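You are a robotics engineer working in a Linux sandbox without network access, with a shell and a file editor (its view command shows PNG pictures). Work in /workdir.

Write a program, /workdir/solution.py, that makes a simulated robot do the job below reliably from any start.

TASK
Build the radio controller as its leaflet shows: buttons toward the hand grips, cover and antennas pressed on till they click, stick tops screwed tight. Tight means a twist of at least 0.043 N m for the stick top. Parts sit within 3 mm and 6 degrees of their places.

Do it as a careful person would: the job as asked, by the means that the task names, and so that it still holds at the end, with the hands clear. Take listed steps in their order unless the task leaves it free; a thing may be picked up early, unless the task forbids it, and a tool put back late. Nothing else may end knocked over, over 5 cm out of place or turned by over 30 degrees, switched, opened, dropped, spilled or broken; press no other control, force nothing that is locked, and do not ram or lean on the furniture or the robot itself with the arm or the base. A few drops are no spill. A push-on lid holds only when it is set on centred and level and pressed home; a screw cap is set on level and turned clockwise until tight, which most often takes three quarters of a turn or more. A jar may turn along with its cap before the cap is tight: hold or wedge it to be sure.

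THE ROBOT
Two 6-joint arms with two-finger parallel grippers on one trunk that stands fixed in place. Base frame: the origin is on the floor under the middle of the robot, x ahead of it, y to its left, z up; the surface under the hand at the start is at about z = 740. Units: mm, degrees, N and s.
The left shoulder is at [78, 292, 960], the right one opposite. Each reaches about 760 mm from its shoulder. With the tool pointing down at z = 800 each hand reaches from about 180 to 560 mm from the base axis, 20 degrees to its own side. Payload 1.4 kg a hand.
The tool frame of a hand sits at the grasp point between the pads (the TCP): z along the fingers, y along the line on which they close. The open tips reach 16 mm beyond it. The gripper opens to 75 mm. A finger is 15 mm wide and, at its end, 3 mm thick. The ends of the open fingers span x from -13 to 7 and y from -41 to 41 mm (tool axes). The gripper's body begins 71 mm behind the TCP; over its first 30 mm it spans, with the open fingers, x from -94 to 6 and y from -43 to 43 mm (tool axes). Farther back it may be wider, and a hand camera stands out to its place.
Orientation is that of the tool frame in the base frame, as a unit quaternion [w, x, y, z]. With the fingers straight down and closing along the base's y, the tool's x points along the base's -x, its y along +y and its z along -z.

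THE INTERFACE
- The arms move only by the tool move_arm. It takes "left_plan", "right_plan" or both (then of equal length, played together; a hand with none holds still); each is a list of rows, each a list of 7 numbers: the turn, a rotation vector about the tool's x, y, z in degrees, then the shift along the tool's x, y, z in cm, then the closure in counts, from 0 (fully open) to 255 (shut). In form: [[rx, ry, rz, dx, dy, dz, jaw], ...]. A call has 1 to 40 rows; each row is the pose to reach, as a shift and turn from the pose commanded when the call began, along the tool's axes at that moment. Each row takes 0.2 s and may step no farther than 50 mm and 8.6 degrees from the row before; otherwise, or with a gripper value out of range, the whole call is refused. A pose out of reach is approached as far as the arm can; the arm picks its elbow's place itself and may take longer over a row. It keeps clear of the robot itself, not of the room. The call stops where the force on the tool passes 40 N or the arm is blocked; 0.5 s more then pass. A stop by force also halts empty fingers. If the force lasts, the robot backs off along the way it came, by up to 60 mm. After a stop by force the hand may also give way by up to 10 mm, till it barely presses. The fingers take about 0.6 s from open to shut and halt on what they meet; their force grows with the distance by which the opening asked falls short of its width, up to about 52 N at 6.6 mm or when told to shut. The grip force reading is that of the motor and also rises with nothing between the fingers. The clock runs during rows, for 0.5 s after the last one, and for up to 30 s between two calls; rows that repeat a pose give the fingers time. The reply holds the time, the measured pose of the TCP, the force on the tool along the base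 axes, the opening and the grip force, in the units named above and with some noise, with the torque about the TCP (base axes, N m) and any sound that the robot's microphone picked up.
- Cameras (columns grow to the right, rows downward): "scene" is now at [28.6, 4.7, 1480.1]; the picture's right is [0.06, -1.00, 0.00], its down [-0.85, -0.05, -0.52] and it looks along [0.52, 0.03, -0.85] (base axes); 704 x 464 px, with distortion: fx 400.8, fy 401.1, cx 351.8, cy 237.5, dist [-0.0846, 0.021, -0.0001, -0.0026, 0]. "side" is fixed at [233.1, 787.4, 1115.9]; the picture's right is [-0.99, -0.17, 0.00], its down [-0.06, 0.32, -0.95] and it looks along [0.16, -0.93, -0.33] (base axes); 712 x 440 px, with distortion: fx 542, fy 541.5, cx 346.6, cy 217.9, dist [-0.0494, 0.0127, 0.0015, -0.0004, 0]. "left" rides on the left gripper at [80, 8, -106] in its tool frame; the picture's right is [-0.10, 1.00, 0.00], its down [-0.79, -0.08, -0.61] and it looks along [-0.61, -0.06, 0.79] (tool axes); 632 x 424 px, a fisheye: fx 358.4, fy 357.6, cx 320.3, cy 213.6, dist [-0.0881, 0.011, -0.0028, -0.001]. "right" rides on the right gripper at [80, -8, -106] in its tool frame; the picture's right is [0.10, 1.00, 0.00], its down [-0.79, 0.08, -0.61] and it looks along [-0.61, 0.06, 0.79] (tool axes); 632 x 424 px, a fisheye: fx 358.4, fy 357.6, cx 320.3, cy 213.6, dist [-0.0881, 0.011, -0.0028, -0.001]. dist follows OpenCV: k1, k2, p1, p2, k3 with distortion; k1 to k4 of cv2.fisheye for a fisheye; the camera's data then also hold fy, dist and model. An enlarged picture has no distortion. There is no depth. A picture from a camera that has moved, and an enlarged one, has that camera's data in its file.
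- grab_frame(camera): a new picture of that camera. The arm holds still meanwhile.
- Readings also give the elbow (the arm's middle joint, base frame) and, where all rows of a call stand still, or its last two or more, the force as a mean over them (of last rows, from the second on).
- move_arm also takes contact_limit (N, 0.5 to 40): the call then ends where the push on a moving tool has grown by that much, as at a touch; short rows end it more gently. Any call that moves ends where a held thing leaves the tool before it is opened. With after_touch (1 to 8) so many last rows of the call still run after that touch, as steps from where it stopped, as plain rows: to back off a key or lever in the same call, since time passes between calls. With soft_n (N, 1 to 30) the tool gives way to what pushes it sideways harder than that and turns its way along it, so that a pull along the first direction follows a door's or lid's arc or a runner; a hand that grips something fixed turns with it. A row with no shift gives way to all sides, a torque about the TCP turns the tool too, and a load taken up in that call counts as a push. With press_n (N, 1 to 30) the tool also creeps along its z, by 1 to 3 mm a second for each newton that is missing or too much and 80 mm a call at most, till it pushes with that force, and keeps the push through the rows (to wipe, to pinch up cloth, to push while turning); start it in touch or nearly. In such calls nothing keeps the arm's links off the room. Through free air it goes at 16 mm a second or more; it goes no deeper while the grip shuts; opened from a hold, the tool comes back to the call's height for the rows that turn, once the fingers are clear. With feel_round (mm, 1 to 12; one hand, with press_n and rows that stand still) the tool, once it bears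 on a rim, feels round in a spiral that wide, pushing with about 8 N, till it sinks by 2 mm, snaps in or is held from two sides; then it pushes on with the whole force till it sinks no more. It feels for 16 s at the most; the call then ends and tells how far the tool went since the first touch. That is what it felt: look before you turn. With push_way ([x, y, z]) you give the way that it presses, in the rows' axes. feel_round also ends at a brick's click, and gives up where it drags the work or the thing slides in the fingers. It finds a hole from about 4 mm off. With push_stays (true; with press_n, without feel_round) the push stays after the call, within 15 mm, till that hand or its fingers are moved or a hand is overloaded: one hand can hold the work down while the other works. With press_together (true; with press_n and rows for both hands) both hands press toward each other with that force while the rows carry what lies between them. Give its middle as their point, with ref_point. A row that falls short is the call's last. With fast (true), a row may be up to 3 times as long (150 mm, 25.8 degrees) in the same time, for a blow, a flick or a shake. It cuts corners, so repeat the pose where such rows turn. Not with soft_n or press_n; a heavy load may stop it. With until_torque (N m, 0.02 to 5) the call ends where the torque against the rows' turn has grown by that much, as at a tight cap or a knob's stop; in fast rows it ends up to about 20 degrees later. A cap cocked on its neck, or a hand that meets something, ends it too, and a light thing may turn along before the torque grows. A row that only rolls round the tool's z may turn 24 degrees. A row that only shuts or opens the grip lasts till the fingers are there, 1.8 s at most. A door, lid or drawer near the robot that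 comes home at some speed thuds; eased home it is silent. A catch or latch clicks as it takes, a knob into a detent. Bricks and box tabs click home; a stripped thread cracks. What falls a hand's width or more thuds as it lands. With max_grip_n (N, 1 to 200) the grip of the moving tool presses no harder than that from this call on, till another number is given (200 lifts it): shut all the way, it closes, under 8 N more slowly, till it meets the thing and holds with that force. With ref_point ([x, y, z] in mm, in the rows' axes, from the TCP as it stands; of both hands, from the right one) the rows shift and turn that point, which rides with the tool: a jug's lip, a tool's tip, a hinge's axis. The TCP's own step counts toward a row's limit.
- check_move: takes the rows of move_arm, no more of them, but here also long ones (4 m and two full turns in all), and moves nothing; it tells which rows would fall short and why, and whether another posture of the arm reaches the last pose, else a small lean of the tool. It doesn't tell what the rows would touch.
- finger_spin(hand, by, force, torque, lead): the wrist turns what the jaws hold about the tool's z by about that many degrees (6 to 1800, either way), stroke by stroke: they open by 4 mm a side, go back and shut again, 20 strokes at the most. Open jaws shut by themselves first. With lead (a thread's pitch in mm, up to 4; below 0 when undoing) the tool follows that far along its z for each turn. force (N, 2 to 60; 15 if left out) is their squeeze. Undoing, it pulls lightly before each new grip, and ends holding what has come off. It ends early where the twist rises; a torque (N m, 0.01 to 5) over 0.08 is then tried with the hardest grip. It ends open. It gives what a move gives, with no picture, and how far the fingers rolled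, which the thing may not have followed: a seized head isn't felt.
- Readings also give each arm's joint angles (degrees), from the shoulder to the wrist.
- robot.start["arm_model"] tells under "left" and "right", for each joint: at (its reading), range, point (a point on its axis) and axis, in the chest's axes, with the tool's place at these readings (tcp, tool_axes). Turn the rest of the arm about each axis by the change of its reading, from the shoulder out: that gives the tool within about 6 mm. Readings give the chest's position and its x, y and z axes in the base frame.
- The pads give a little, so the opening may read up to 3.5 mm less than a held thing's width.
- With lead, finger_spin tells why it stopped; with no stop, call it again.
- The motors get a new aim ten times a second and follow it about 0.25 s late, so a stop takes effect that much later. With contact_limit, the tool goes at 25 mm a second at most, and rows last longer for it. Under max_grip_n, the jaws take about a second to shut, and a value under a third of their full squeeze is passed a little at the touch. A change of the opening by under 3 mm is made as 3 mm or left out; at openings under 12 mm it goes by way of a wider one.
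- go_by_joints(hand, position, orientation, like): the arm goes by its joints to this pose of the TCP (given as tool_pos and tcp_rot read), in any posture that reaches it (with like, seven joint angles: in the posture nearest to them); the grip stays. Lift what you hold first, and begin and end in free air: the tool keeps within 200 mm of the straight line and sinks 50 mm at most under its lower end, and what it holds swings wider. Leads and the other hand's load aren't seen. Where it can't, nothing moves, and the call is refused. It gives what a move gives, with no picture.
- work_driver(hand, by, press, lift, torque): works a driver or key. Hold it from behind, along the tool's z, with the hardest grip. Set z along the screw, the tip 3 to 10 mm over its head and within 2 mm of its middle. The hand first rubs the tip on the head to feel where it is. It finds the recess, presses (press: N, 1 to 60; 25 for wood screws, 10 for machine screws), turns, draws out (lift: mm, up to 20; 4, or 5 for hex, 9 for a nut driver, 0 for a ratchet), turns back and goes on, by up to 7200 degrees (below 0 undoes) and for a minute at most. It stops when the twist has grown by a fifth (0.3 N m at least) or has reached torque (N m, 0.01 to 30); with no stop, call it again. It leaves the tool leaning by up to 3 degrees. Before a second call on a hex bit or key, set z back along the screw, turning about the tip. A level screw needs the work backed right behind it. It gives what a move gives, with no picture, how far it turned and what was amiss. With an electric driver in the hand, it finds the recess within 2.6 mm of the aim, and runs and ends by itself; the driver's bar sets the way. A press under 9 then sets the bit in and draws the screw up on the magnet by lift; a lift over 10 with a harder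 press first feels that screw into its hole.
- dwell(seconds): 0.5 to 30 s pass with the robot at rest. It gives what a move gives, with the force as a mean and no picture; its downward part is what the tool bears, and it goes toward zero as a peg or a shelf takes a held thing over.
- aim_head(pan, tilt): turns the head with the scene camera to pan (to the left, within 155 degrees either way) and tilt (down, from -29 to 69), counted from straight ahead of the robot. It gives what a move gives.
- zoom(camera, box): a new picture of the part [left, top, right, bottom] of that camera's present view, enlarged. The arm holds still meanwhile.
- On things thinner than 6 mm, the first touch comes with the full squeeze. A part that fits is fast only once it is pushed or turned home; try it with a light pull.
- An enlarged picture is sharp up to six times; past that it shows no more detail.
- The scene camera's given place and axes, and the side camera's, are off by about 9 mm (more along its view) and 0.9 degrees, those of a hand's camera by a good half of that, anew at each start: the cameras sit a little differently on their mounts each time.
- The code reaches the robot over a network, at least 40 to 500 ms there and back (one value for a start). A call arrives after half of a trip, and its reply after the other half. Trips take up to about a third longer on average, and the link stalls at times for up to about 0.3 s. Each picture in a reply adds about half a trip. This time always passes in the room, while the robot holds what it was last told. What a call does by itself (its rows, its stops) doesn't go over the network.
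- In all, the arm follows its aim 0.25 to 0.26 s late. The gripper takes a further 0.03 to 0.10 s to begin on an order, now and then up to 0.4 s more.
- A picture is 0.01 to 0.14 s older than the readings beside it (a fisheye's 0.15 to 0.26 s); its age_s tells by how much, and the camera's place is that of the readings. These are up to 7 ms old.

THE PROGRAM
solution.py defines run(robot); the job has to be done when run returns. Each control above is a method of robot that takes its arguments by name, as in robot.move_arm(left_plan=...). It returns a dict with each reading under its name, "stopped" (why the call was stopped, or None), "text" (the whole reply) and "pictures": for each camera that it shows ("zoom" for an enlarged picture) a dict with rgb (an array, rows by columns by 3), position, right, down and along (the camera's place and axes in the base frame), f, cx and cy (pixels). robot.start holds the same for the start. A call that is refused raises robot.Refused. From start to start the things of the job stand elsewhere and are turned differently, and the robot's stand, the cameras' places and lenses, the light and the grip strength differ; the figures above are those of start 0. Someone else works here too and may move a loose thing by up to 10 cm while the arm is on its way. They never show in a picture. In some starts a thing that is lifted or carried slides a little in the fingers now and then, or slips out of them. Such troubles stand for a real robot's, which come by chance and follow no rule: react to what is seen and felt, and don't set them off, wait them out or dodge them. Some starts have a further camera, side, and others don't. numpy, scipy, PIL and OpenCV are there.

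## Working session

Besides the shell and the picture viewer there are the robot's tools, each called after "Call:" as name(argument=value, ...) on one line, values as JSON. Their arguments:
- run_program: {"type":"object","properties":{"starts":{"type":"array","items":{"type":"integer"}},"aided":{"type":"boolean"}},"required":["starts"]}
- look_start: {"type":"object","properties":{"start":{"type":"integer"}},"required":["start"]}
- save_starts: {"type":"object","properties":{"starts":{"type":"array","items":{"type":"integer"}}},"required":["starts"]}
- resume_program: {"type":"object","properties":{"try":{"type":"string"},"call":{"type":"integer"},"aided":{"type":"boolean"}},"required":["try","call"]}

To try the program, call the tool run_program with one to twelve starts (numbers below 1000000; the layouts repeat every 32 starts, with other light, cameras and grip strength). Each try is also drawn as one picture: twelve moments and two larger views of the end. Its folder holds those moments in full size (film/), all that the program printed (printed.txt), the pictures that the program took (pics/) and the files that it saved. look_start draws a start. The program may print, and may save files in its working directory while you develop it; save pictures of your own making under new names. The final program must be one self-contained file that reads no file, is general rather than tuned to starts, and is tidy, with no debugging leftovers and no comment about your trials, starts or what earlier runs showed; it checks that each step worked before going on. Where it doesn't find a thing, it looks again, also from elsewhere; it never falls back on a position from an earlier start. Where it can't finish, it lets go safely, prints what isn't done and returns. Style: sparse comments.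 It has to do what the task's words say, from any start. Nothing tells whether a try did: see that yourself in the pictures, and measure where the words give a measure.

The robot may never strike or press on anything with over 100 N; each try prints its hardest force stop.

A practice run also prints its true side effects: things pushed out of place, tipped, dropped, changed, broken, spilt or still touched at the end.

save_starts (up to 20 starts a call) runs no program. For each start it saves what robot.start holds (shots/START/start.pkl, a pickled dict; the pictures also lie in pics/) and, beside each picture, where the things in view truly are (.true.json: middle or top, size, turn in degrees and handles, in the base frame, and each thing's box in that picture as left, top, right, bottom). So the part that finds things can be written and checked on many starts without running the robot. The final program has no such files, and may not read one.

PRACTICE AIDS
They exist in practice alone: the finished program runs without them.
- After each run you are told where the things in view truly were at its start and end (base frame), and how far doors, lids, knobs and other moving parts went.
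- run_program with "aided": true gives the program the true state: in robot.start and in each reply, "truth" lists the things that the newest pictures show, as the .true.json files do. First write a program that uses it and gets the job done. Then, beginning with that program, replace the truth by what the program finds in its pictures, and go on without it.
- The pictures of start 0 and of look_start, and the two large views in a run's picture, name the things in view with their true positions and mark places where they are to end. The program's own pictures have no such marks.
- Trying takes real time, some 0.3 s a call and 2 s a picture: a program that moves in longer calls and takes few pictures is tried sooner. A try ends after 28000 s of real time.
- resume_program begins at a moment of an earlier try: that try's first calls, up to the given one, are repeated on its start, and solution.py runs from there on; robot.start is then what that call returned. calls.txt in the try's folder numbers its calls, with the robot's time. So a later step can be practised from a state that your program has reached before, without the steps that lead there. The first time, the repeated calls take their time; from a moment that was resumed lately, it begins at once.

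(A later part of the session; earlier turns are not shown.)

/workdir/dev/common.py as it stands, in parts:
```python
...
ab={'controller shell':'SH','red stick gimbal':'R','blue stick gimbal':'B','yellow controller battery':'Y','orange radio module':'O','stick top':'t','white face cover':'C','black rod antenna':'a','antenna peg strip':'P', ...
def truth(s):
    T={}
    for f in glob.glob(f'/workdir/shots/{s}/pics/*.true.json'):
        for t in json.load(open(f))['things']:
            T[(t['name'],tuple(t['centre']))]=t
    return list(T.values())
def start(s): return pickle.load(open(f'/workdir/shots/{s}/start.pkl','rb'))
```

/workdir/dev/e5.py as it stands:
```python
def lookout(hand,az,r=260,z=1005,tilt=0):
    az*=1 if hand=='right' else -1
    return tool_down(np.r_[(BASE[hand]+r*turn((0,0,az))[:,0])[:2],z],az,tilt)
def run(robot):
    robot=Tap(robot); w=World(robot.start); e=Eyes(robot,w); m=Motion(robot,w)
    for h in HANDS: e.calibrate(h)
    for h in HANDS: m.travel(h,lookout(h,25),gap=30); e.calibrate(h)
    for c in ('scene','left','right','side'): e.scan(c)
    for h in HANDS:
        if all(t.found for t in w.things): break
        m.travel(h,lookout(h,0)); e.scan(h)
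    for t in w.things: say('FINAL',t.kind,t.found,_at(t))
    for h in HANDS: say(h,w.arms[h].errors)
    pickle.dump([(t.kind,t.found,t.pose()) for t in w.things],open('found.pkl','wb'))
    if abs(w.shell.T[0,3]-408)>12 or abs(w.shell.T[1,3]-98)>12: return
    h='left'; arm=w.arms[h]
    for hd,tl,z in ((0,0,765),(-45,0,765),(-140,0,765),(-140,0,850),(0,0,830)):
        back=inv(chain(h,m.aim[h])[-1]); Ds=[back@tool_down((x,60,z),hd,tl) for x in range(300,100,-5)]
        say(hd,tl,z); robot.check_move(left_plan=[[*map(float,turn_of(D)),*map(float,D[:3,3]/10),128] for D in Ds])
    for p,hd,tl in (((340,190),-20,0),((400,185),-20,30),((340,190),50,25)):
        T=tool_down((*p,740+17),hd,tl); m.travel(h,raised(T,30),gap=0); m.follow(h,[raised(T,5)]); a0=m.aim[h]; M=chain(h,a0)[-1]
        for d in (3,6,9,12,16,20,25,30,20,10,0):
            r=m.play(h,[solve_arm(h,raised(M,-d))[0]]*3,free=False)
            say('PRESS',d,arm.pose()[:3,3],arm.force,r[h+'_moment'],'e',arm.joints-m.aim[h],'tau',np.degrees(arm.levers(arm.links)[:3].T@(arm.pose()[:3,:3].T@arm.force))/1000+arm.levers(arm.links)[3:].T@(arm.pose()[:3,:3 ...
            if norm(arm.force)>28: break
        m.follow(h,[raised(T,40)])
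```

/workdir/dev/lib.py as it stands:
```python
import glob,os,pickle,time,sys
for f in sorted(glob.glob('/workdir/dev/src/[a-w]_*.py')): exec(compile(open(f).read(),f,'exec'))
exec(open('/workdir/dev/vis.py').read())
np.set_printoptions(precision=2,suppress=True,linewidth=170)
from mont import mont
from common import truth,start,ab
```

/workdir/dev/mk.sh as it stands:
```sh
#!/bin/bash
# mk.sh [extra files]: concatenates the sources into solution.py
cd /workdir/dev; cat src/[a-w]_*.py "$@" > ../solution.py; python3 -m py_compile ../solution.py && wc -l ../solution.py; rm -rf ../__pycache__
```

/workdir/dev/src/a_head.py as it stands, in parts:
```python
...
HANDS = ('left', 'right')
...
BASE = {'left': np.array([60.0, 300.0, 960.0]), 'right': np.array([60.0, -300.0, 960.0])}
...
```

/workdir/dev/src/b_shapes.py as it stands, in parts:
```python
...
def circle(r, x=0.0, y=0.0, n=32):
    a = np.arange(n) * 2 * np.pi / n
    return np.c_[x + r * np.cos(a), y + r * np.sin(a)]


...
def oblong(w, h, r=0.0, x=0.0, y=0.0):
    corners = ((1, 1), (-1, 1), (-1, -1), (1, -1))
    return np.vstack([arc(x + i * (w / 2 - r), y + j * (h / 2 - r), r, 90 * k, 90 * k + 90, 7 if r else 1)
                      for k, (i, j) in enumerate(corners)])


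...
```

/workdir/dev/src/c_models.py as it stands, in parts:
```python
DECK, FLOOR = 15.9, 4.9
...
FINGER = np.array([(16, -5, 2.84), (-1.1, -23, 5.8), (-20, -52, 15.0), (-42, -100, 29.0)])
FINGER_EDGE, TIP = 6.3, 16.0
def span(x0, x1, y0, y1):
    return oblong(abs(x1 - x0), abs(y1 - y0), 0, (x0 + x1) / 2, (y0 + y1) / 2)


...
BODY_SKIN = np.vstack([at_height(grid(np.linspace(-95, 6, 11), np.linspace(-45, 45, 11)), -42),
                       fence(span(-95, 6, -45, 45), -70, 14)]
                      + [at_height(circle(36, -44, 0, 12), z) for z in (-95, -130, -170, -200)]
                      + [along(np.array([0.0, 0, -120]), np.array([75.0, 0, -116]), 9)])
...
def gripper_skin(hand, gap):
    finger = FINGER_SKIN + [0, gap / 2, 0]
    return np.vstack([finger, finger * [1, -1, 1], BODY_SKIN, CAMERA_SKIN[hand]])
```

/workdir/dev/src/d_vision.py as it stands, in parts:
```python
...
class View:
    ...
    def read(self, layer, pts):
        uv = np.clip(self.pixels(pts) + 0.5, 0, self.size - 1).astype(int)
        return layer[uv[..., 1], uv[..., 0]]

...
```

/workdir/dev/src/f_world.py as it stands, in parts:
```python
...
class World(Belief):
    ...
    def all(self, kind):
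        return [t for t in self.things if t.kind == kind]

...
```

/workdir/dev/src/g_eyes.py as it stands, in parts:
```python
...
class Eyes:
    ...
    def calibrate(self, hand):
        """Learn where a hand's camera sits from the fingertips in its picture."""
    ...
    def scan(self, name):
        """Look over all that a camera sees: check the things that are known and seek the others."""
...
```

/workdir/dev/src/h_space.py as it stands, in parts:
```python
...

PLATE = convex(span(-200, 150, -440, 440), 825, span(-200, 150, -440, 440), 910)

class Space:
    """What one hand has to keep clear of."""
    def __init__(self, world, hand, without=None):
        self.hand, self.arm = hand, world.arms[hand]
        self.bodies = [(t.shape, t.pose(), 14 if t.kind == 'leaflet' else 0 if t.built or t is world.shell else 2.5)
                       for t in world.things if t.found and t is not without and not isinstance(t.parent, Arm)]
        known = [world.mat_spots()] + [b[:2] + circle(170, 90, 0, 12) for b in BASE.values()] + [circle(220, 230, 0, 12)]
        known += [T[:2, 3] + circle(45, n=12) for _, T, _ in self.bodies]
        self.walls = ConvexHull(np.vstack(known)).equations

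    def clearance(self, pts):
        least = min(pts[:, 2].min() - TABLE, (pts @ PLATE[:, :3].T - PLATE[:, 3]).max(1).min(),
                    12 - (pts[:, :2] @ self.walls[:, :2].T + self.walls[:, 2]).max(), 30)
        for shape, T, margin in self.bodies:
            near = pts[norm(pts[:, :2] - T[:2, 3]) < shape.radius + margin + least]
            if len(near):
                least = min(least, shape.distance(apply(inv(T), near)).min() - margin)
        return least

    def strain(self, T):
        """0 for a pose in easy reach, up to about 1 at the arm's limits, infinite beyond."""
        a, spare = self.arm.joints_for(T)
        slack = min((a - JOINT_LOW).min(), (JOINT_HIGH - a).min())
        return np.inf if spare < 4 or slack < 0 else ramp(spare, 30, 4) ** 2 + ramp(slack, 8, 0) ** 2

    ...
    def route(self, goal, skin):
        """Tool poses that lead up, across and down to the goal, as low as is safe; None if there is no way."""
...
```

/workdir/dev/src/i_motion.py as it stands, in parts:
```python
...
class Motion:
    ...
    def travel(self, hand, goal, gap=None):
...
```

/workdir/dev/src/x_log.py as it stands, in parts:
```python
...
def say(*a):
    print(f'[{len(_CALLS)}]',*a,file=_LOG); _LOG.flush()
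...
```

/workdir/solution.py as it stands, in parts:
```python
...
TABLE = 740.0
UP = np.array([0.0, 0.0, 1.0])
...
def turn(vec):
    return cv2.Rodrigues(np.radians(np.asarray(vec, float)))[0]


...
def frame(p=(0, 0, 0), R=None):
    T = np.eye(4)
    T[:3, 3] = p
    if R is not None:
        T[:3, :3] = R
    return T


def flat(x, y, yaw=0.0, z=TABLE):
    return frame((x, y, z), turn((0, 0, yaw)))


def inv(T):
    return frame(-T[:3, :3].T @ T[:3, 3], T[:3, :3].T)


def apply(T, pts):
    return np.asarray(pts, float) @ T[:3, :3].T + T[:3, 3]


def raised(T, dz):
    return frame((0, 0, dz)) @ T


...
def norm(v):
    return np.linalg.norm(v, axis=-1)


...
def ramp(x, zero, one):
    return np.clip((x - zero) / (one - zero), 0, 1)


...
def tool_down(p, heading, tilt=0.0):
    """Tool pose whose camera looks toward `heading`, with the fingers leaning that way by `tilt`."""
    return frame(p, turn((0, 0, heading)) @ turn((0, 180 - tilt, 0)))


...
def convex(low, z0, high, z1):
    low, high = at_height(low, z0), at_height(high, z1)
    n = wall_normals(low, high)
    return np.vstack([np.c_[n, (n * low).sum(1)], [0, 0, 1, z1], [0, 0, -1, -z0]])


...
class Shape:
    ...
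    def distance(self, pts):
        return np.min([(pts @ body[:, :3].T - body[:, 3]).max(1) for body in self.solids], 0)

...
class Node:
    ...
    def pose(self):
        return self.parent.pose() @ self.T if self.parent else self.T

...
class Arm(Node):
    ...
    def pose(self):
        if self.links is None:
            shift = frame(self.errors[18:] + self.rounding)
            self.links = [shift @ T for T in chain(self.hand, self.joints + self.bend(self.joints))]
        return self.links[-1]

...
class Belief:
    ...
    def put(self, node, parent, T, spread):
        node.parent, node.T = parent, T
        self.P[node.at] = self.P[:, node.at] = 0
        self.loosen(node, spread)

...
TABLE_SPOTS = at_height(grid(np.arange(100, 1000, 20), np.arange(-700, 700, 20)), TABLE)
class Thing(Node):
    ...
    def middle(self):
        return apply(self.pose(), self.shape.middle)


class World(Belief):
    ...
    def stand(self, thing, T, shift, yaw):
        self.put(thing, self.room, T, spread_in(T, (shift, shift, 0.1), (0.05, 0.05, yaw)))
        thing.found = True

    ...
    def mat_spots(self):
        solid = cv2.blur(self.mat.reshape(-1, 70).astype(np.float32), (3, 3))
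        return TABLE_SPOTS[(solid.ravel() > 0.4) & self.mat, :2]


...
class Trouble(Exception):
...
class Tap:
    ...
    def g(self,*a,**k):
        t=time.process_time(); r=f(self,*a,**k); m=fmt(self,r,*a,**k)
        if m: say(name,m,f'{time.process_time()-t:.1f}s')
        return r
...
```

```bash
cd /workdir/dev; python3 - <<'EOF'
p='src/h_space.py'; s=open(p).read()
s=s.replace("[b[:2] + circle(170, 90, 0, 12) for b in BASE.values()] + [circle(220, 230, 0, 12)]","[b[:2] + circle(150, 50, 0, 12) for b in BASE.values()] + [oblong(920, 520, 60)]")
open(p,'w').write(s)
p='e5.py'; s=open(p).read()
i=s.index("    for h in HANDS: m.travel(h,lookout(h,25)"); j=s.index("    for t in w.things: say('FINAL'")
s=s[:i]+"""    for c in ('scene','left','right'): e.scan(c)
    for h in HANDS: m.travel(h,lookout(h,30),gap=30); e.calibrate(h)
    for c in ('left','right','side'):
        if not all(t.found for t in w.things): e.scan(c)
    for h in HANDS:
        if all(t.found for t in w.things): break
        try: m.travel(h,lookout(h,-5)); e.scan(h)
        except Trouble as x: say(x)
"""+s[j:]
open(p,'w').write(s)
EOF
cat > t11.py <<'EOF'
exec(open('lib.py').read()); exec(open('e5.py').read())
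print([Space(World(start(s)),h).route(lookout(h,30),gripper_skin(h,75)) is not None for s in range(32) for h in HANDS].count(False))
EOF
python3 t11.py; ./mk.sh src/x_log.py e5.py
```

```text
22
1271 ../solution.py
```

Call:
run_program(starts=[0,13,7], aided=true)

```text
start 0: the program ran to its end; ended at 81 s after 75 calls; force stops 0; side effects: none; picture: runs/010_start0/film.png
truly, at the start (base frame, mm): controller shell middle [408.0, 98.0, 752.0], turned -43.0 degrees; red stick gimbal middle [551.0, 103.0, 762.0], turned -38.0 degrees; blue stick gimbal middle [468.0, 183.0, 762.0], turned -127.0 degrees; yellow controller battery middle [575.0, -44.0, 750.0], turned -7.0 degrees; orange radio module middle [612.0, -120.0, 753.0], turned 82.0 degrees; stick top middle [521.0, -103.0, 749.0], turned 122.0 degrees; stick top middle [280.0, 57.0, 749.0], turned -152.0 degrees; white face cover middle [401.0, -92.0, 747.0], turned -47.0 degrees; black rod antenna middle [613.0, 14.0, 790.0], turned -36.0 degrees; black rod antenna middle [657.0, -18.0, 790.0], turned -36.0 degrees; radio controller leaflet middle [599.0, 308.0, 873.0], turned -52.0 degrees; brass thumb nut middle [232.0, 458.0, 746.0], turned -45.0 degrees; brass thumb nut middle [278.0, 504.0, 746.0], turned -45.0 degrees; antenna peg strip middle [635.0, -2.0, 748.0], turned -36.0 degrees
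truly, at the end (base frame, mm): controller shell middle [408.0, 98.0, 752.0], turned -43.0 degrees; red stick gimbal middle [551.0, 103.0, 762.0], turned -38.0 degrees; blue stick gimbal middle [468.0, 183.0, 762.0], turned -127.0 degrees; yellow controller battery middle [575.0, -44.0, 750.0], turned -7.0 degrees; orange radio module middle [612.0, -120.0, 753.0], turned 82.0 degrees; stick top middle [521.0, -103.0, 749.0], turned 122.0 degrees; stick top middle [280.0, 57.0, 749.0], turned -152.0 degrees; white face cover middle [401.0, -92.0, 747.0], turned -47.0 degrees; black rod antenna middle [613.0, 14.0, 790.0], turned -36.0 degrees; black rod antenna middle [657.0, -18.0, 790.0], turned -36.0 degrees; radio controller leaflet middle [599.0, 308.0, 873.0], turned -52.0 degrees; brass thumb nut middle [232.0, 458.0, 746.0], turned -45.0 degrees; brass thumb nut middle [278.0, 504.0, 746.0], turned -45.0 degrees; antenna peg strip middle [635.0, -2.0, 748.0], turned -36.0 degrees; red dust cap middle [331.0, 557.0, 747.0], turned -45.0 degrees; orange cell grid middle [151.0, 554.0, 744.0], turned -45.0 degrees

start 13: the program ran to its end; ended at 13 s after 35 calls; force stops 0; side effects: none; picture: runs/010_start13/film.png
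truly, at the start (base frame, mm): controller shell middle [364.0, -300.0, 752.0], turned -91.0 degrees; red stick gimbal middle [266.0, -166.0, 762.0], turned 176.0 degrees; blue stick gimbal middle [372.0, -96.0, 762.0], turned 28.0 degrees; yellow controller battery middle [288.0, -65.0, 750.0], turned -20.0 degrees; orange radio module middle [214.0, -446.0, 753.0], turned -32.0 degrees; stick top middle [208.0, -540.0, 749.0], turned -110.0 degrees; stick top middle [303.0, -612.0, 749.0], turned -132.0 degrees; white face cover middle [215.0, -313.0, 747.0], turned 107.0 degrees; black rod antenna middle [286.0, -490.0, 790.0], turned -87.0 degrees; black rod antenna middle [289.0, -544.0, 790.0], turned -87.0 degrees; antenna peg strip middle [287.0, -517.0, 748.0], turned -87.0 degrees; brass thumb nut middle [488.0, 110.0, 746.0], turned -90.0 degrees; radio controller leaflet middle [596.0, -399.0, 873.0], turned -84.0 degrees; brass thumb nut middle [553.0, 110.0, 746.0], turned -90.0 degrees; orange cell grid middle [498.0, 235.0, 744.0], turned -90.0 degrees; red dust cap middle [628.0, 110.0, 747.0], turned -90.0 degrees
truly, at the end (base frame, mm): controller shell middle [364.0, -300.0, 752.0], turned -91.0 degrees; red stick gimbal middle [266.0, -166.0, 762.0], turned 176.0 degrees; blue stick gimbal middle [372.0, -96.0, 762.0], turned 28.0 degrees; yellow controller battery middle [288.0, -65.0, 750.0], turned -20.0 degrees; orange radio module middle [214.0, -446.0, 753.0], turned -32.0 degrees; stick top middle [208.0, -540.0, 749.0], turned -110.0 degrees; stick top middle [303.0, -612.0, 749.0], turned -132.0 degrees; white face cover middle [215.0, -313.0, 747.0], turned 107.0 degrees; black rod antenna middle [286.0, -490.0, 790.0], turned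 -87.0 degrees; black rod antenna middle [289.0, -544.0, 790.0], turned -87.0 degrees; antenna peg strip middle [287.0, -517.0, 748.0], turned -87.0 degrees; brass thumb nut middle [488.0, 110.0, 746.0], turned -90.0 degrees; radio controller leaflet middle [596.0, -399.0, 873.0], turned -84.0 degrees; orange cell grid middle [498.0, 235.0, 744.0], turned -90.0 degrees; brass thumb nut middle [553.0, 110.0, 746.0], turned -90.0 degrees; blue contact board middle [608.0, 235.0, 744.0], turned -90.0 degrees

start 7: the program crashed; ended at 10 s after 18 calls; force stops 0; side effects: none; picture: runs/010_start7/film.png
truly, at the start (base frame, mm): controller shell middle [487.0, 36.0, 752.0], turned 28.0 degrees; red stick gimbal middle [414.0, 156.0, 762.0], turned 45.0 degrees; blue stick gimbal middle [292.0, 152.0, 762.0], turned 47.0 degrees; yellow controller battery middle [512.0, -125.0, 750.0], turned 80.0 degrees; orange radio module middle [732.0, -102.0, 753.0], turned 157.0 degrees; stick top middle [686.0, -28.0, 749.0], turned -15.0 degrees; stick top middle [512.0, -230.0, 749.0], turned 118.0 degrees; white face cover middle [348.0, -58.0, 747.0], turned -49.0 degrees; black rod antenna middle [589.0, -61.0, 790.0], turned -33.0 degrees; black rod antenna middle [634.0, -91.0, 790.0], turned -33.0 degrees; brass thumb nut middle [267.0, 423.0, 746.0], turned -45.0 degrees; brass thumb nut middle [313.0, 469.0, 746.0], turned -45.0 degrees; orange cell grid middle [186.0, 518.0, 744.0], turned -45.0 degrees; red dust cap middle [366.0, 522.0, 747.0], turned -45.0 degrees; blue contact board middle [264.0, 596.0, 744.0], turned -45.0 degrees; grey pack lid middle [327.0, 660.0, 748.0], turned -45.0 degrees
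truly, at the end (base frame, mm): controller shell middle [487.0, 36.0, 752.0], turned 28.0 degrees; red stick gimbal middle [414.0, 156.0, 762.0], turned 45.0 degrees; blue stick gimbal middle [292.0, 152.0, 762.0], turned 47.0 degrees; yellow controller battery middle [512.0, -125.0, 750.0], turned 80.0 degrees; orange radio module middle [732.0, -102.0, 753.0], turned 157.0 degrees; stick top middle [686.0, -28.0, 749.0], turned -15.0 degrees; stick top middle [512.0, -230.0, 749.0], turned 118.0 degrees; white face cover middle [348.0, -58.0, 747.0], turned -49.0 degrees; black rod antenna middle [589.0, -61.0, 790.0], turned -33.0 degrees; black rod antenna middle [634.0, -91.0, 790.0], turned -33.0 degrees; brass thumb nut middle [267.0, 423.0, 746.0], turned -45.0 degrees; brass thumb nut middle [313.0, 469.0, 746.0], turned -45.0 degrees; orange cell grid middle [186.0, 518.0, 744.0], turned -45.0 degrees; red dust cap middle [366.0, 522.0, 747.0], turned -45.0 degrees; blue contact board middle [264.0, 596.0, 744.0], turned -45.0 degrees; grey pack lid middle [327.0, 660.0, 748.0], turned -45.0 degrees
Traceback (most recent call last):
  File "solution.py", line 1250, in run
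    for h in HANDS: m.travel(h,lookout(h,30),gap=30); e.calibrate(h)
                    ~~~~~~~~^^^^^^^^^^^^^^^^^^^^^^^^
  File "solution.py", line 1203, in travel
    raise Trouble(f'the {hand} arm has no clear way')
<run_path>.Trouble: the left arm has no clear way
```

```bash
cd /workdir; cut -c1-330 runs/010_start0/log.txt | grep -v "identify\|match"; echo; grep -v "identify" runs/010_start13/log.txt | cut -c1-150
```

```text
[1] calibrate left True [ 72.31   9.09 -99.07] 0.1s
[2] calibrate right True [  77.35   -7.43 -103.18] 0.1s
[14] track leaflet e0.54 c0.82 seen0.60 [524.4  249.19 740.01] yaw -51.6 lean 0.0 0.4s
[14] scan scene missing ['blue', 'module', 'antenna', 'antenna', 'top'] leaflet 1.50 1.7s
[16] track shell e0.91 c0.97 seen0.89 [410.31  98.17 740.01] yaw -43.0 lean 0.0 0.2s
[17] track cover e0.92 c0.99 seen1.00 [402.71 -94.32 740.  ] yaw -46.9 lean 0.0 0.1s
[19] scan left missing ['module', 'antenna', 'antenna', 'top'] leaflet 1.50 0.7s
[21] track shell e0.90 c1.00 seen1.00 [409.89  99.51 740.01] yaw -43.0 lean 0.0 0.3s
[22] track cover e0.90 c1.00 seen1.00 [402.67 -92.67 740.  ] yaw -46.9 lean 0.0 0.1s
[24] scan right missing ['antenna', 'antenna'] leaflet 1.50 0.8s
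[26] calibrate left False [ 72.34   9.03 -99.06] 0.1s
[28] calibrate right True [  77.44   -7.45 -103.13] 0.1s
[30] track shell e0.90 c1.00 seen0.84 [409.91  99.75 740.01] yaw -43.0 lean 0.0 0.1s
[30] scan left missing ['antenna', 'antenna'] leaflet 1.50 0.3s
[32] track cover e0.90 c1.00 seen0.89 [402.8  -92.52 740.  ] yaw -46.8 lean 0.0 0.1s
[32] scan right missing ['antenna', 'antenna'] leaflet 1.50 0.2s
[34] track shell e0.92 c0.95 seen1.00 [410.25  99.77 740.01] yaw -43.2 lean 0.0 0.2s
[35] track cover e0.92 c1.00 seen1.00 [402.39 -92.72 740.  ] yaw -47.1 lean 0.0 0.1s
[35] scan side missing ['antenna', 'antenna'] leaflet 1.50 0.4s
[38] track shell e0.91 c0.95 seen1.00 [409.99 100.47 740.  ] yaw -43.2 lean 0.0 0.1s
[39] track cover e0.93 c1.00 seen1.00 [402.03 -92.16 740.01] yaw -47.1 lean 0.0 0.0s
[39] scan left missing ['antenna', 'antenna'] leaflet 1.50 0.3s
[39] the right arm has no clear way
[39] FINAL shell True [410.05 100.3  740.  ] yaw -43.2 lean 0.0
[39] FINAL cover True [402.03 -92.16 740.01] yaw -47.1 lean 0.0
[39] FINAL red True [551.72 102.55 740.  ] yaw 52.1 lean 0.0
[39] FINAL blue True [468.52 183.23 740.  ] yaw 53.4 lean 0.0
[39] FINAL battery True [575.36 -44.38 740.  ] yaw -7.1 lean 0.0
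[39] FINAL module True [ 613.02 -119.63  740.  ] yaw 82.4 lean 0.0
[39] FINAL strip True [635.19  -2.65 739.99] yaw 143.7 lean 0.0
[39] FINAL antenna False [0. 0. 0.] yaw 0.0 lean 0.0
[39] FINAL antenna False [0. 0. 0.] yaw 0.0 lean 0.0
[39] FINAL top True [280.43  56.96 740.  ] yaw -0.0 lean 0.0
[39] FINAL top True [ 522.6  -103.51  740.  ] yaw 0.0 lean 0.0
[39] FINAL leaflet True [526.01 251.33 740.01] yaw -51.8 lean 0.0
[39] left [-0.09 -0.24  0.09  2.06  1.87 -1.31 -0.01 -0.06 -0.03 -0.01 -0.31 -0.05 -0.06  0.05  0.   -0.01 -0.    0.01  9.39 -5.22 -2.01]
[39] right [ 0.04 -0.11 -0.12 -1.72 -1.94  0.22  0.01 -0.04 -0.02 -0.02  0.05  0.04 -0.01  0.07 -0.01 -0.02  0.02  0.01 -8.71  4.86  0.52]
[39] 0 0 765
[40] NOTE check_move ["left hand would fall short: row 28, 29, 30, 31, 32, 33, 34, 35, 36, 37, 38, 39, 40 (row 28: the arm would meet the robot's body; short by 7.0 mm and 0.0 degrees; no clear posture reaches the last pose from here)"]
[40] -45 0 765
[41] NOTE check_move ["left hand would fall short: row 23, 24, 25, 26, 27, 28, 29, 30, 31, 32, 33, 34, 35, 36, 37, 38, 39, 40 (row 23: the arm would meet the robot's body; short by 7.0 mm and 0.0 degrees; no clear posture reaches the last pose from here)"]
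[41] -140 0 765
[42] NOTE check_move ["left hand would fall short: row 10, 11, 12, 13, 14, 15, 16, 17, 18, 19, 20, 21, 22, 23, 24, 25, 26, 27, 28, 29, 30, 31, 32, 33, 34, 35, 36, 37, 38, 39, 40 (row 10: the arm would meet the robot's body; short by 6.0 mm and 0.0 degrees; no clear posture reaches the last pose from here)"]
[42] -140 0 850
[43] NOTE check_move ["left hand would fall short: row 22, 23, 24, 25, 26, 27, 28, 29, 30, 31, 32, 33, 34, 35, 36, 37, 38, 39, 40 (row 22: the arm would meet the robot's body; short by 3.0 mm and 0.0 degrees; no clear posture reaches the last pose from here)"]
[43] 0 0 830
[44] NOTE check_move ["left hand would fall short: row 28, 29, 30, 31, 32, 33, 34, 35, 36, 37, 38, 39, 40 (row 28: the arm would meet the robot's body; short by 6.0 mm and 0.0 degrees; no clear posture reaches the last pose from here)"]
[47] PRESS 3 [338.3  190.48 759.04] [-0.4 -0.5  0.3] [-0.01, 0.02, 0.02] e [ 0.1  -0.52 -0.03  0.22  0.24  0.07] tau [-0.16 -0.03  0.06  0.07 -0.12  0.05]
[48] PRESS 6 [338.4  190.39 755.94] [0.1 0.8 0.5] [0.04, 0.01, 0.02] e [ 0.1  -0.52 -0.02  0.21  0.24  0.07] tau [ 0.25 -0.07  0.04  0.09  0.16 -0.01]
[49] PRESS 9 [338.32 190.1  755.63] [-0.6  0.7  3.6] [0.01, -0.03, 0.04] e [ 0.   -0.92 -0.11  0.7   0.24  0.07] tau [ 0.17 -0.83 -0.14  0.33  0.09  0.02]
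[50] PRESS 12 [338.4  190.3  755.22] [-0.8  0.8  5.7] [-0.03, -0.05, 0.01] e [ 0.1  -1.42 -0.19  1.19  0.24  0.07] tau [ 0.14 -1.38 -0.34  0.44  0.06 -0.01]
[51] PRESS 16 [338.41 190.3  754.95] [-1.2  1.2  7.9] [-0.01, -0.08, 0.01] e [ 0.1  -2.   -0.28  2.06  0.24  0.07] tau [ 0.21 -1.88 -0.42  0.65  0.13 -0.02]
[52] PRESS 20 [338.33 190.   754.76] [-2.   0.7 10.8] [0.0, -0.05, 0.01] e [ 0.   -2.49 -0.56  2.93  0.24  0.07] tau [-0.01 -2.52 -0.5   0.95  0.    0.01]
[53] PRESS 25 [338.33 190.1  754.28] [-2.   0.5 14.8] [0.01, -0.11, 0.04] e [ 0.   -3.27 -0.64  3.88  0.24  0.07] tau [-0.03 -3.65 -1.08  1.07 -0.    0.05]
[54] PRESS 30 [338.62 190.39 753.82] [-2.1  1.2 18.4] [0.03, -0.09, 0.01] e [ 0.1  -3.85 -1.1   5.22  0.24  0.07] tau [ 0.11 -4.53 -1.34  1.36  0.11 -0.01]
[55] PRESS 20 [338.82 190.39 754.82] [ 0.2 -0.2 12. ] [0.07, 0.0, -0.01] e [ 0.1  -2.19 -1.06  3.53  0.24  0.07] tau [-0.04 -3.25 -1.58  0.53  0.04 -0.  ]
[56] PRESS 10 [338.81 190.19 755.51] [1.5 0.7 3.9] [0.01, 0.02, 0.0] e [ 0.1  -0.69 -0.84  1.7   0.24  0.07] tau [ 0.35 -1.26 -0.96 -0.07  0.2  -0.05]
[57] PRESS 0 [337.01 190.8  758.01] [ 1.6 -0.6 -0.9] [0.01, 0.0, -0.02] e [ 0.1   0.27 -0.02 -0.07  0.24 -0.03] tau [-0.01 -0.1  -0.61 -0.45  0.01 -0.02]
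[61] PRESS 3 [397.03 185.05 771.86] [-8.8  2.8 18.7] [0.16, 0.2, 0.02] e [ 0.14 -0.88 -0.33  0.89 -0.19 -0.19] tau [-0.03 -4.11 -0.08  0.85  0.04 -0.  ]
[62] PRESS 6 [397.03 185.45 771.34] [-10.1   3.1  21.8] [0.12, 0.21, -0.01] e [ 0.14 -1.52 -0.45  1.55 -0.19 -0.19] tau [-0.1  -4.89 -0.23  0.89 -0.04 -0.  ]
[63] PRESS 9 [397.14 185.45 770.94] [-11.6   4.   25.9] [0.16, 0.26, 0.05] e [ 0.14 -2.07 -0.55  2.2  -0.19 -0.19] tau [ 0.09 -5.84 -0.37  1.01  0.07  0.03]
[67] PRESS 3 [338.16 189.97 757.88] [ 0.9  1.3 -1.7] [-0.02, 0.02, -0.04] e [ 0.19 -0.22 -0.2   0.24 -0.57 -0.23] tau [ 0.4   0.42  0.2  -0.02  0.19 -0.04]
[68] PRESS 6 [338.14 190.36 757.38] [-0.9  0.3  2.2] [-0.02, 0.1, 0.0] e [ 0.29 -0.73 -0.32  0.86 -0.57 -0.23] tau [-0.01 -0.32  0.13  0.28 -0.02 -0.07]
[69] PRESS 9 [338.24 190.26 757.09] [-2.5  0.8  7. ] [0.01, 0.07, 0.01] e [ 0.29 -1.25 -0.32  1.49 -0.57 -0.23] tau [-0.04 -1.28  0.07  0.61  0.11 -0.12]
[70] PRESS 12 [338.24 190.26 756.79] [-3.3  1.6  9.9] [-0.01, 0.08, 0.03] e [ 0.29 -1.87 -0.42  2.11 -0.47 -0.23] tau [ 0.12 -1.84  0.07  0.83  0.24 -0.15]
[71] PRESS 16 [338.36 190.67 756.12] [-4.6 -0.3 14.7] [-0.03, 0.0, 0.11] e [ 0.19 -2.61 -0.54  2.96 -0.27 -0.43] tau [-0.45 -3.14 -0.67  0.76  0.03 -0.04]
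[72] PRESS 20 [338.58 191.18 755.77] [-6.4  1.4 19.2] [-0.03, 0.06, 0.04] e [ 0.09 -3.25 -0.74  3.91 -0.07 -0.83] tau [-0.25 -3.8  -0.27  1.34  0.26 -0.24]
[73] PRESS 25 [338.5  191.18 755.6 ] [-6.6  1.2 22.4] [0.01, 0.1, 0.09] e [-0.01 -4.23 -0.85  4.99  0.23 -0.83] tau [-0.27 -4.58 -0.7   1.37  0.35 -0.22]
[74] PRESS 30 [338.37 190.91 754.81] [-7.7  0.7 29.1] [0.03, 0.06, 0.08] e [-0.41 -4.91 -1.23  6.36  0.83 -0.83] tau [-0.53 -6.24 -1.44  1.48  0.47 -0.26]

[1] calibrate left True [  79.69    1.71 -103.46] 0.1s
[2] calibrate right True [  72.38   -5.24 -102.73] 0.1s
[4] match    shell n3 r26 e0.92 c0.97 seen1.00 0.1s
[5] match    cover n39 r22 e0.78 c0.89 seen1.00 0.3s
[6] match    red n6 r13 e0.92 c0.82 seen1.00 0.1s
[6] scan scene missing ['blue', 'battery', 'module', 'strip', 'antenna', 'antenna', 'top', 'top', 'leaflet'] leaflet 0.70 0.8s
[8] track shell e0.92 c0.98 seen1.00 [ 373.07 -304.37  740.  ] yaw -91.2 lean 0.0 0.2s
[9] track cover e0.89 c1.00 seen1.00 [ 221.43 -318.01  740.  ] yaw 107.1 lean 0.0 0.1s
[10] match    blue n6 r13 e0.89 c1.00 seen1.00 0.1s
[11] match    battery n12 r12 e0.95 c0.57 seen1.00 0.1s
[12] match    strip n14 r17 none 0.0s
[13] match    top n1 r9 e0.17 c1.00 seen1.00 0.1s
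[14] match    top n1 r9 e0.17 c1.00 seen1.00 0.1s
[14] match    leaflet n15 r46 e0.60 c0.73 seen0.44 0.2s
[14] track leaflet e0.60 c0.73 seen0.44 [ 509.18 -411.7   740.01] yaw -84.1 lean 0.0 0.4s
[14] scan left missing ['module', 'strip', 'antenna', 'antenna', 'top', 'top'] leaflet 0.85 1.4s
[16] track shell e0.90 c0.97 seen0.96 [ 368.39 -300.44  739.99] yaw -91.2 lean 0.0 0.2s
[17] match    strip n14 r17 e0.63 c0.73 seen1.00 0.1s
[18] match    top n1 r9 e0.66 c1.00 seen1.00 0.1s
[18] scan right missing ['module', 'antenna', 'antenna', 'top'] leaflet 0.85 0.6s
[20] calibrate left True [  79.72    2.72 -103.41] 0.1s
[22] calibrate right True [  72.31   -5.43 -102.79] 0.1s
[24] track shell e0.91 c0.91 seen1.00 [ 368.41 -301.45  739.99] yaw -91.4 lean 0.0 0.1s
[25] track cover e0.93 c1.00 seen1.00 [ 217.29 -314.47  740.  ] yaw 106.9 lean 0.0 0.1s
[26] match    module n12 r11 e0.85 c0.88 seen1.00 0.1s
[27] match    top n1 r9 e0.70 c1.00 seen1.00 0.1s
[27] scan left missing ['antenna', 'antenna'] leaflet 0.85 0.6s
[29] track shell e0.92 c0.98 seen1.00 [ 367.1 -300.8  740. ] yaw -91.6 lean 0.0 0.1s
[29] track leaflet e0.74 c0.89 seen0.43 [ 501.38 -407.51  740.04] yaw -84.2 lean 0.0 0.2s
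[29] scan right missing ['antenna', 'antenna'] leaflet 1.00 0.4s
[31] track shell e0.92 c1.00 seen1.00 [ 366.28 -299.37  739.96] yaw -91.4 lean 0.0 0.2s
[32] track cover e0.94 c1.00 seen1.00 [ 215.09 -312.22  739.99] yaw 106.9 lean 0.0 0.1s
[32] scan side missing ['antenna', 'antenna'] leaflet 1.00 0.4s
[32] the left arm has no clear way
[35] track shell e0.92 c1.00 seen1.00 [ 366.39 -299.22  739.97] yaw -91.4 lean 0.0 0.1s
[35] track leaflet e0.72 c0.79 seen0.32 [ 502.09 -407.31  739.99] yaw -84.1 lean 0.0 0.2s
[35] scan right missing ['antenna', 'antenna'] leaflet 1.03 0.4s
[35] FINAL shell True [ 366.47 -298.98  739.97] yaw -91.4 lean 0.0
[35] FINAL cover True [ 215.34 -311.92  739.99] yaw 107.0 lean 0.0
[35] FINAL red True [ 266.33 -165.12  740.  ] yaw 86.3 lean 0.0
[35] FINAL blue True [371.93 -94.69 739.99] yaw 28.4 lean 0.0
[35] FINAL battery True [288.06 -64.08 740.02] yaw 160.2 lean 0.0
[35] FINAL module True [ 213.59 -445.39  740.  ] yaw 147.3 lean 0.0
[35] FINAL strip True [ 286.99 -517.19  739.98] yaw 93.3 lean 0.0
[35] FINAL antenna False [0. 0. 0.] yaw 0.0 lean 0.0
[35] FINAL antenna False [0. 0. 0.] yaw 0.0 lean 0.0
[35] FINAL top True [ 303.5  -612.58  740.  ] yaw -0.0 lean 0.0
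[35] FINAL top True [ 207.73 -539.47  740.  ] yaw 0.0 lean 0.0
[35] FINAL leaflet True [ 502.09 -407.31  739.99] yaw -84.1 lean 0.0
[35] left [-0.35  0.19 -0.06  2.09  1.81 -2.95 -0.04 -0.04 -0.03  0.04 -0.23 -0.03 -0.06  0.19 -0.04 -0.04  0.05 -0.    7.25 -3.6  -2.4 ]
[35] right [-0.48 -0.18  0.27  4.3  -1.53  1.52 -0.02 -0.03  0.01  0.03 -0.06 -0.03 -0.1   0.18 -0.01 -0.19  0.03  0.   21.63  7.96 -1.78]
```

```bash
cd /workdir/dev
cat > src/j_plan.py <<'EOF'


# ---------------------------------------------------------------- planning

# Sides to pinch as (heading, width), heights for the fingers' lowest point, and how high the pinched wall is.
HOLDS = {'red': ([(0, 40)], (12.5,), 22), 'blue': ([(0, 40)], (12.5,), 22),
         'battery': ([(0, 46), (90, 30)], (12.3,), 20.6), 'module': ([(0, 14), (90, 44)], (13.5, 17), 25.7),
         'cover': ([(0, 58), (180, 58)], (4.5,), 14.2), 'top': ([(0, 15)], (4,), 16.6),
         'antenna': ([(0, 13.5)], (24, 36, 48), None)}
TILTS = (-24, -12, 0, 8, 16, 23, 30, 36, 41, 45, 48, 51, 54, 58, 62)
PAD = np.array([(x, 0, z) for z in np.arange(-12, TIP + 0.1) for x in np.arange(FINGER_EDGE, -30, -1)
                if x > np.interp(-z, -FINGER[:, 0], FINGER[:, 1])])


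class Grasp:
    """A tool pose in a part's frame."""

    def __init__(self, heading, width, low, wall, tilt):
        pad = apply(tool_down((0, 0, 0), heading, tilt), PAD)
        lift = low - pad[:, 2].min()
        touch = pad[pad[:, 2] + lift < (wall or low + 13)].mean(0)
        self.T = tool_down((-touch[0], -touch[1], lift), heading, tilt)
        self.point, self.width, self.tilt = (touch[2] + lift) * UP, width, tilt


GRASPS = {kind: [Grasp(*side, low, wall, tilt) for side in sides for low in lows for tilt in TILTS]
          for kind, (sides, lows, wall) in HOLDS.items()}


class Hold:
    """A grasp by one hand of a part that stands at a pose, with the part's frame turned by `twist`."""

    def __init__(self, cost, hand, grasp, pose, twist):
        self.cost, self.hand, self.grasp, self.pose, self.twist = cost, hand, grasp, pose, twist


def cheapest(holds, count=1):
    return sorted((h for h in holds if h.cost < np.inf), key=lambda h: h.cost)[:count]


class Planner:
    def __init__(self, world, part):
        self.world, self.part, self.shape = world, part, part.shape
        self.spaces = {hand: Space(world, hand, part) for hand in HANDS}
        self.twists = [flat(0, 0, yaw, 0) for yaw in range(0, 360, self.shape.period or 15)]
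        self.grasps = [g for g in GRASPS[part.kind] if self.shape.distance(apply(g.T, BODY_SKIN)).min() > 5]

    def hold(self, hand, grasp, pose, spare):
        """The easiest way for a hand to have that grasp at that pose, with the fingers `spare` mm wider."""
        space, skin = self.spaces[hand], gripper_skin(hand, grasp.width + spare)
        best = Hold(np.inf, hand, grasp, pose, None)
        for twist in self.twists:
            T = pose @ twist @ grasp.T
            cost = space.strain(T) + (grasp.tilt / 45) ** 2 + grasp.point[2] / 150
            if cost < best.cost:
                cost += 0.3 * space.strain(raised(T, 20))
            if cost < best.cost:
                pts = apply(T, skin)
                room = min(space.clearance(pts), space.clearance(pts + 45 * UP))
                cost += np.inf if room < -0.3 else 1.5 * ramp(room, 8, 0) ** 3
                if cost < best.cost:
                    best = Hold(cost, hand, grasp, pose, twist)
        return best

    def free_spots(self):
        """Places on the mat with room to set the part down."""
        space, radius = self.spaces['left'], norm(self.shape.size[:2]) / 2
        spots = np.vstack([self.world.mat_spots(), [T[:2, 3] for _, T, _ in space.bodies]])
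        rim = ConvexHull(spots).equations
        spots = TABLE_SPOTS[(TABLE_SPOTS[:, :2] @ rim[:, :2].T + rim[:, 2]).max(1) < -22 - radius / 2] + 3 * UP
        room = np.min([shape.distance(apply(inv(T), spots)) for shape, T, _ in space.bodies], 0) - radius
        far = np.array([norm(spots[:, :2] - b[:2]) for b in BASE.values()])
        merit = np.minimum(room, 50) - 0.4 * np.maximum(far.max(0) - 470, 0) - np.maximum(far.min(0) - 480, 0)
        chosen = []
        for spot in spots[np.argsort(-merit)]:
            if len(chosen) < 16 and all(norm(spot - other) > 35 for other in chosen):
                chosen.append(spot)
        places = [flat(*spot[:2], yaw) for spot in chosen for yaw in range(0, self.shape.period or 1, 30)]
        outline = self.shape.edges[::3, :3] * [1, 1, 0] + 7.9 * UP
        return [T for T in places if space.clearance(apply(T, outline)) > 7.5]

    def plan(self, goal):
        """The holds at which to take the part and to leave it, and whether that is the goal or a stop on the way."""
        ways = [(hand, grasp) for hand in HANDS for grasp in self.grasps]
        takes = [self.hold(*way, self.part.pose(), 10) for way in ways]
        leaves = [self.hold(*way, goal, 3) for way in ways]
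        for leave in leaves:
            leave.cost += (leave.grasp.tilt / 36) ** 4
        pairs = [(take.cost + leave.cost, take, leave, True) for take, leave in zip(takes, leaves)]
        takes, leaves = ([h for hand in HANDS for h in cheapest([h for h in holds if h.hand == hand], 2)]
                         for holds in (takes, leaves))
        toll = 12 if self.part.kind == 'antenna' else 1.5
        if takes and leaves and min(p[0] for p in pairs) > cheapest(takes)[0].cost + cheapest(leaves)[0].cost + toll:
            for place in self.free_spots():
                onward = toll + min(h.cost + self.hold(h.hand, h.grasp, place, 10).cost for h in leaves)
                for take in takes if onward < np.inf else []:
                    stop = self.hold(take.hand, take.grasp, place, 10)
                    pairs.append((take.cost + stop.cost + onward, take, stop, False))
        cost, *best = min(pairs, key=lambda p: p[0])
        if cost == np.inf:
            raise Trouble(f'no way to move the {self.part.kind}')
        return best
EOF
cat >> src/c_models.py <<'EOF'
EOF
python3 - <<'EOF'
p='src/h_space.py'; s=open(p).read()
s=s.replace("PLATE = convex(span(-200, 150, -440, 440), 825, span(-200, 150, -440, 440), 910)","PLATE = convex(span(-200, 158, -440, 440), 800, span(-200, 158, -440, 440), 905)")
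s=s.replace("least = min(pts[:, 2].min() - TABLE,","least = min(2 * (pts[:, 2].min() - TABLE),")
open(p,'w').write(s)
EOF
cat > fakeworld.py <<'EOF'
KIND={'SH':'shell','R':'red','B':'blue','Y':'battery','O':'module','t':'top','C':'cover','a':'antenna','P':'strip','L':'leaflet'}
def true_poses(s):
    out=[]; seen=[]
    for q in [s%32]+[x for x in (32,33,34,35,39,40,52,59,61,64,1000,1001,5002) if x%32==s%32]:
        for t in truth(q):
            if t['name'] not in ab: continue
            k=KIND[ab[t['name']]]
            if any(k==k2 and norm(np.subtract(c,t['centre']))<5 for k2,c in seen): continue
            seen.append((k,t['centre']))
            out.append((k,flat(*t['centre'][:2],t['yaw'])@frame({'shell':(0,3,0),'leaflet':(0,-95,0),'antenna':(0,0,8)}.get(k,(0,0,0)))))
    return out
def fake_world(s):
    w=World(start(s%32))
    for k,T in true_poses(s): w.stand([t for t in w.all(k) if not t.found][0],T,1,1)
    nut=[t for q in [s%32]+[x for x in (39,40,52,59,61) if x%32==s%32] for t in truth(q) if t['name']=='brass thumb nut']
    yaw=nut[0]['yaw']; R=turn((0,0,yaw)); n=min(nut,key=lambda t:np.dot(t['centre'],R[:,1]))
    w.table=frame(np.r_[n['centre'][:2],TABLE],R); P=apply(inv(w.table),TABLE_SPOTS)
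    w.mat=(P[:,0]>105)&(P[:,0]<765)&(P[:,1]>-325)&(P[:,1]<400)
    return w
EOF
cat > t12.py <<'EOF'
exec(open('lib.py').read()); exec(open('fakeworld.py').read())
SE=[('red',(-46,0,FLOOR)),('blue',(46,0,FLOOR)),('battery',(0,0,FLOOR)),('module',(0,43,FLOOR)),('cover',(0,0,DECK)),('top',(-46,0,41)),('top',(46,0,41)),('antenna',(-54,43,DECK)),('antenna',(54,43,DECK))]
for s in map(int,sys.argv[1:]):
    w=fake_world(s); out=[]; t0=time.time()
    for k,p in SE:
        c=[t for t in w.all(k) if not t.built and t.found]
        if not c: out.append(k+' ?'); continue
        t=min(c,key=lambda t:min(norm(t.middle()-b) for b in BASE.values())); o=k[:3]+':'
        for i in range(3):
            try: a,b,fin=Planner(w,t).plan(w.shell.pose()@frame(p))
            except Trouble: o+='XXX'; break
            o+=f'{a.hand[0]}{a.grasp.tilt}'+('' if fin else '>')
            if fin: break
            w.stand(t,b.pose,1,1)
        if k=='top': o+=f'@{min(norm((apply(w.shell.pose(),p)-b)[:2]) for b in BASE.values()):.0f}'
        out.append(o); w.put(t,w.shell,frame(p),np.eye(6)); t.built=True
    print(s,' '.join(out),f'{time.time()-t0:.0f}s',flush=True)
EOF
export OMP_NUM_THREADS=1 OPENBLAS_NUM_THREADS=1; python3 t12.py $(seq 0 15) > /tmp/a.txt 2>&1 & python3 t12.py $(seq 16 31) > /tmp/b.txt 2>&1; wait; cat /tmp/a.txt /tmp/b.txt
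cat > t11.py <<'EOF'
exec(open('lib.py').read()); exec(open('e5.py').read())
for s in range(8):
  for h in HANDS:
    sp=Space(World(start(s)),h)
    if sp.route(lookout(h,30),gripper_skin(h,75)) is None: print(s,h,sp.arm.pose()[:3,3],sp.arm.joints,sp.clearance(apply(sp.arm.pose(),gripper_skin(h,75))))
EOF
python3 t11.py
```

```text
0 red:l-12 blu:l0 bat:r36 mod:r30 cov:l16 top:l0@358 top:r-12@448 ant:l36 ant:r45 4s
1 red:l0 blu:r0 bat:r0 mod:r0 cov:r0 top:l-12@352 top:r0@308 ant:r0 ant:r0 4s
2 red:XXX blu:XXX bat:l-12 mod:l30 cov:l0 top:l0@331 top:r-12@398 ant:l0 ant:l23 4s
3 red:l0 blu:l0 bat:r16 mod:l0 cov:r16 top:l0@346 top:r0@298 ant:l0 ant:r-12 4s
4 red:l-12 blu:l0 bat:l36 mod:r16 cov:l-12 top:l0@384 top:l23@331 ant:l-12 ant:l30 5s
5 red:l0 blu:l8 bat:l0 mod:r36 cov:r23 top:l0@429 top:r48>l0@500 ant:r30 ant:r36 6s
6 red:l0 blu:l0 bat:r30 mod:r23 cov:l0 top:l0@440 top:r45>l0@445 ant:l30 ant:l36 5s
7 red:l0 blu:l16 bat:r23 mod:XXX cov:l8 top:r0@478 top:r51>l-12@524 ant:r30 ant:r36 4s
8 red:r0 blu:r0 bat:r0 mod:r0 cov:r-12 top:r0@385 top:r16@379 ant:r0 ant:r0 3s
9 red:l0 blu:l0 bat:l-12 mod:l30 cov:r0>l0 top:l0@401 top:l36@338 ant:l0 ant:l-12 4s
10 red:l0 blu:l0 bat:l30 mod:r23 cov:l0 top:r-12@404 top:l0@495 ant:l36 ant:r48 4s
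11 red:l0 blu:l0 bat:l-12 mod:l0 cov:l0 top:l0@353 top:r30@439 ant:l30 ant:l41 3s
12 red:l0 blu:l23 bat:XXX mod:r30 cov:r30>l8 top:l0@454 top:l-12@546 ant:r41 ant:r45 4s
13 red:r0 blu:r0 bat:r0 mod:r0 cov:r-24 top:r0@311 top:r45>r0@310 ant:r0 ant:r0 4s
14 red:l0 blu:r23 bat:l0 mod:r41>l-12 cov:l16 top:r-12@469 top:r-12@548 ant:r30 ant:r30 4s
15 red:l0 blu:l0 bat:r16 mod:l41 cov:l0 top:r16@342 top:l-12@433 ant:r23 ant:l-12 5s
16 red:l0 blu:l-12 bat:l16 mod:r16 cov:r23 top:l0@408 top:r-12@349 ant:l-12 ant:l0 5s
17 red:l0 blu:l-24 bat:r30 mod:l-12 cov:l0 top:l0@431 top:l0@360 ant:l-12 ant:l23 4s
18 red:l-12 blu:l0 bat:l0 mod:XXX cov:l0 top:r36@511 top:r23@424 ant:r23 ant:r0 4s
19 red:l0 blu:l0 bat:l23 mod:l23 cov:r0>l0 top:r45>l0@349 top:l51>l0@426 ant:l-12 ant:l30 6s
20 red:l-12 blu:l0 bat:r0 mod:l30 cov:r0 top:r16@486 top:XXX@397 ant:r0 ant:r-12 4s
21 red:XXX blu:l-12 bat:l23 mod:l23 cov:r0>l0 top:r30@333 top:r30@413 ant:l0 ant:l-12 4s
Traceback (most recent call last):
  File "/workdir/dev/t12.py", line 4, in <module>
    w=fake_world(s); out=[]; t0=time.time()
  File "<string>", line 16, in fake_world
IndexError: list index out of range
1 right [ 263.5 -293.4  957. ] [  1.4  -5.2  24.8 -19.7   0.2  -1.3] -34.46454349852894
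3 left [334.7 209.2 962.5] [-15.7  12.8   4.3 -17.4  -0.3  15.8] -8.368679392093895
4 left [326.4 216.1 961.7] [-15.   11.7   5.9 -16.8  -0.3  14.8] -9.134840692070327
7 left [269.4 450.4 991.9] [ 30.4   4.5   7.3 -12.2   0.5 -30.3] -164.61776142259555
```

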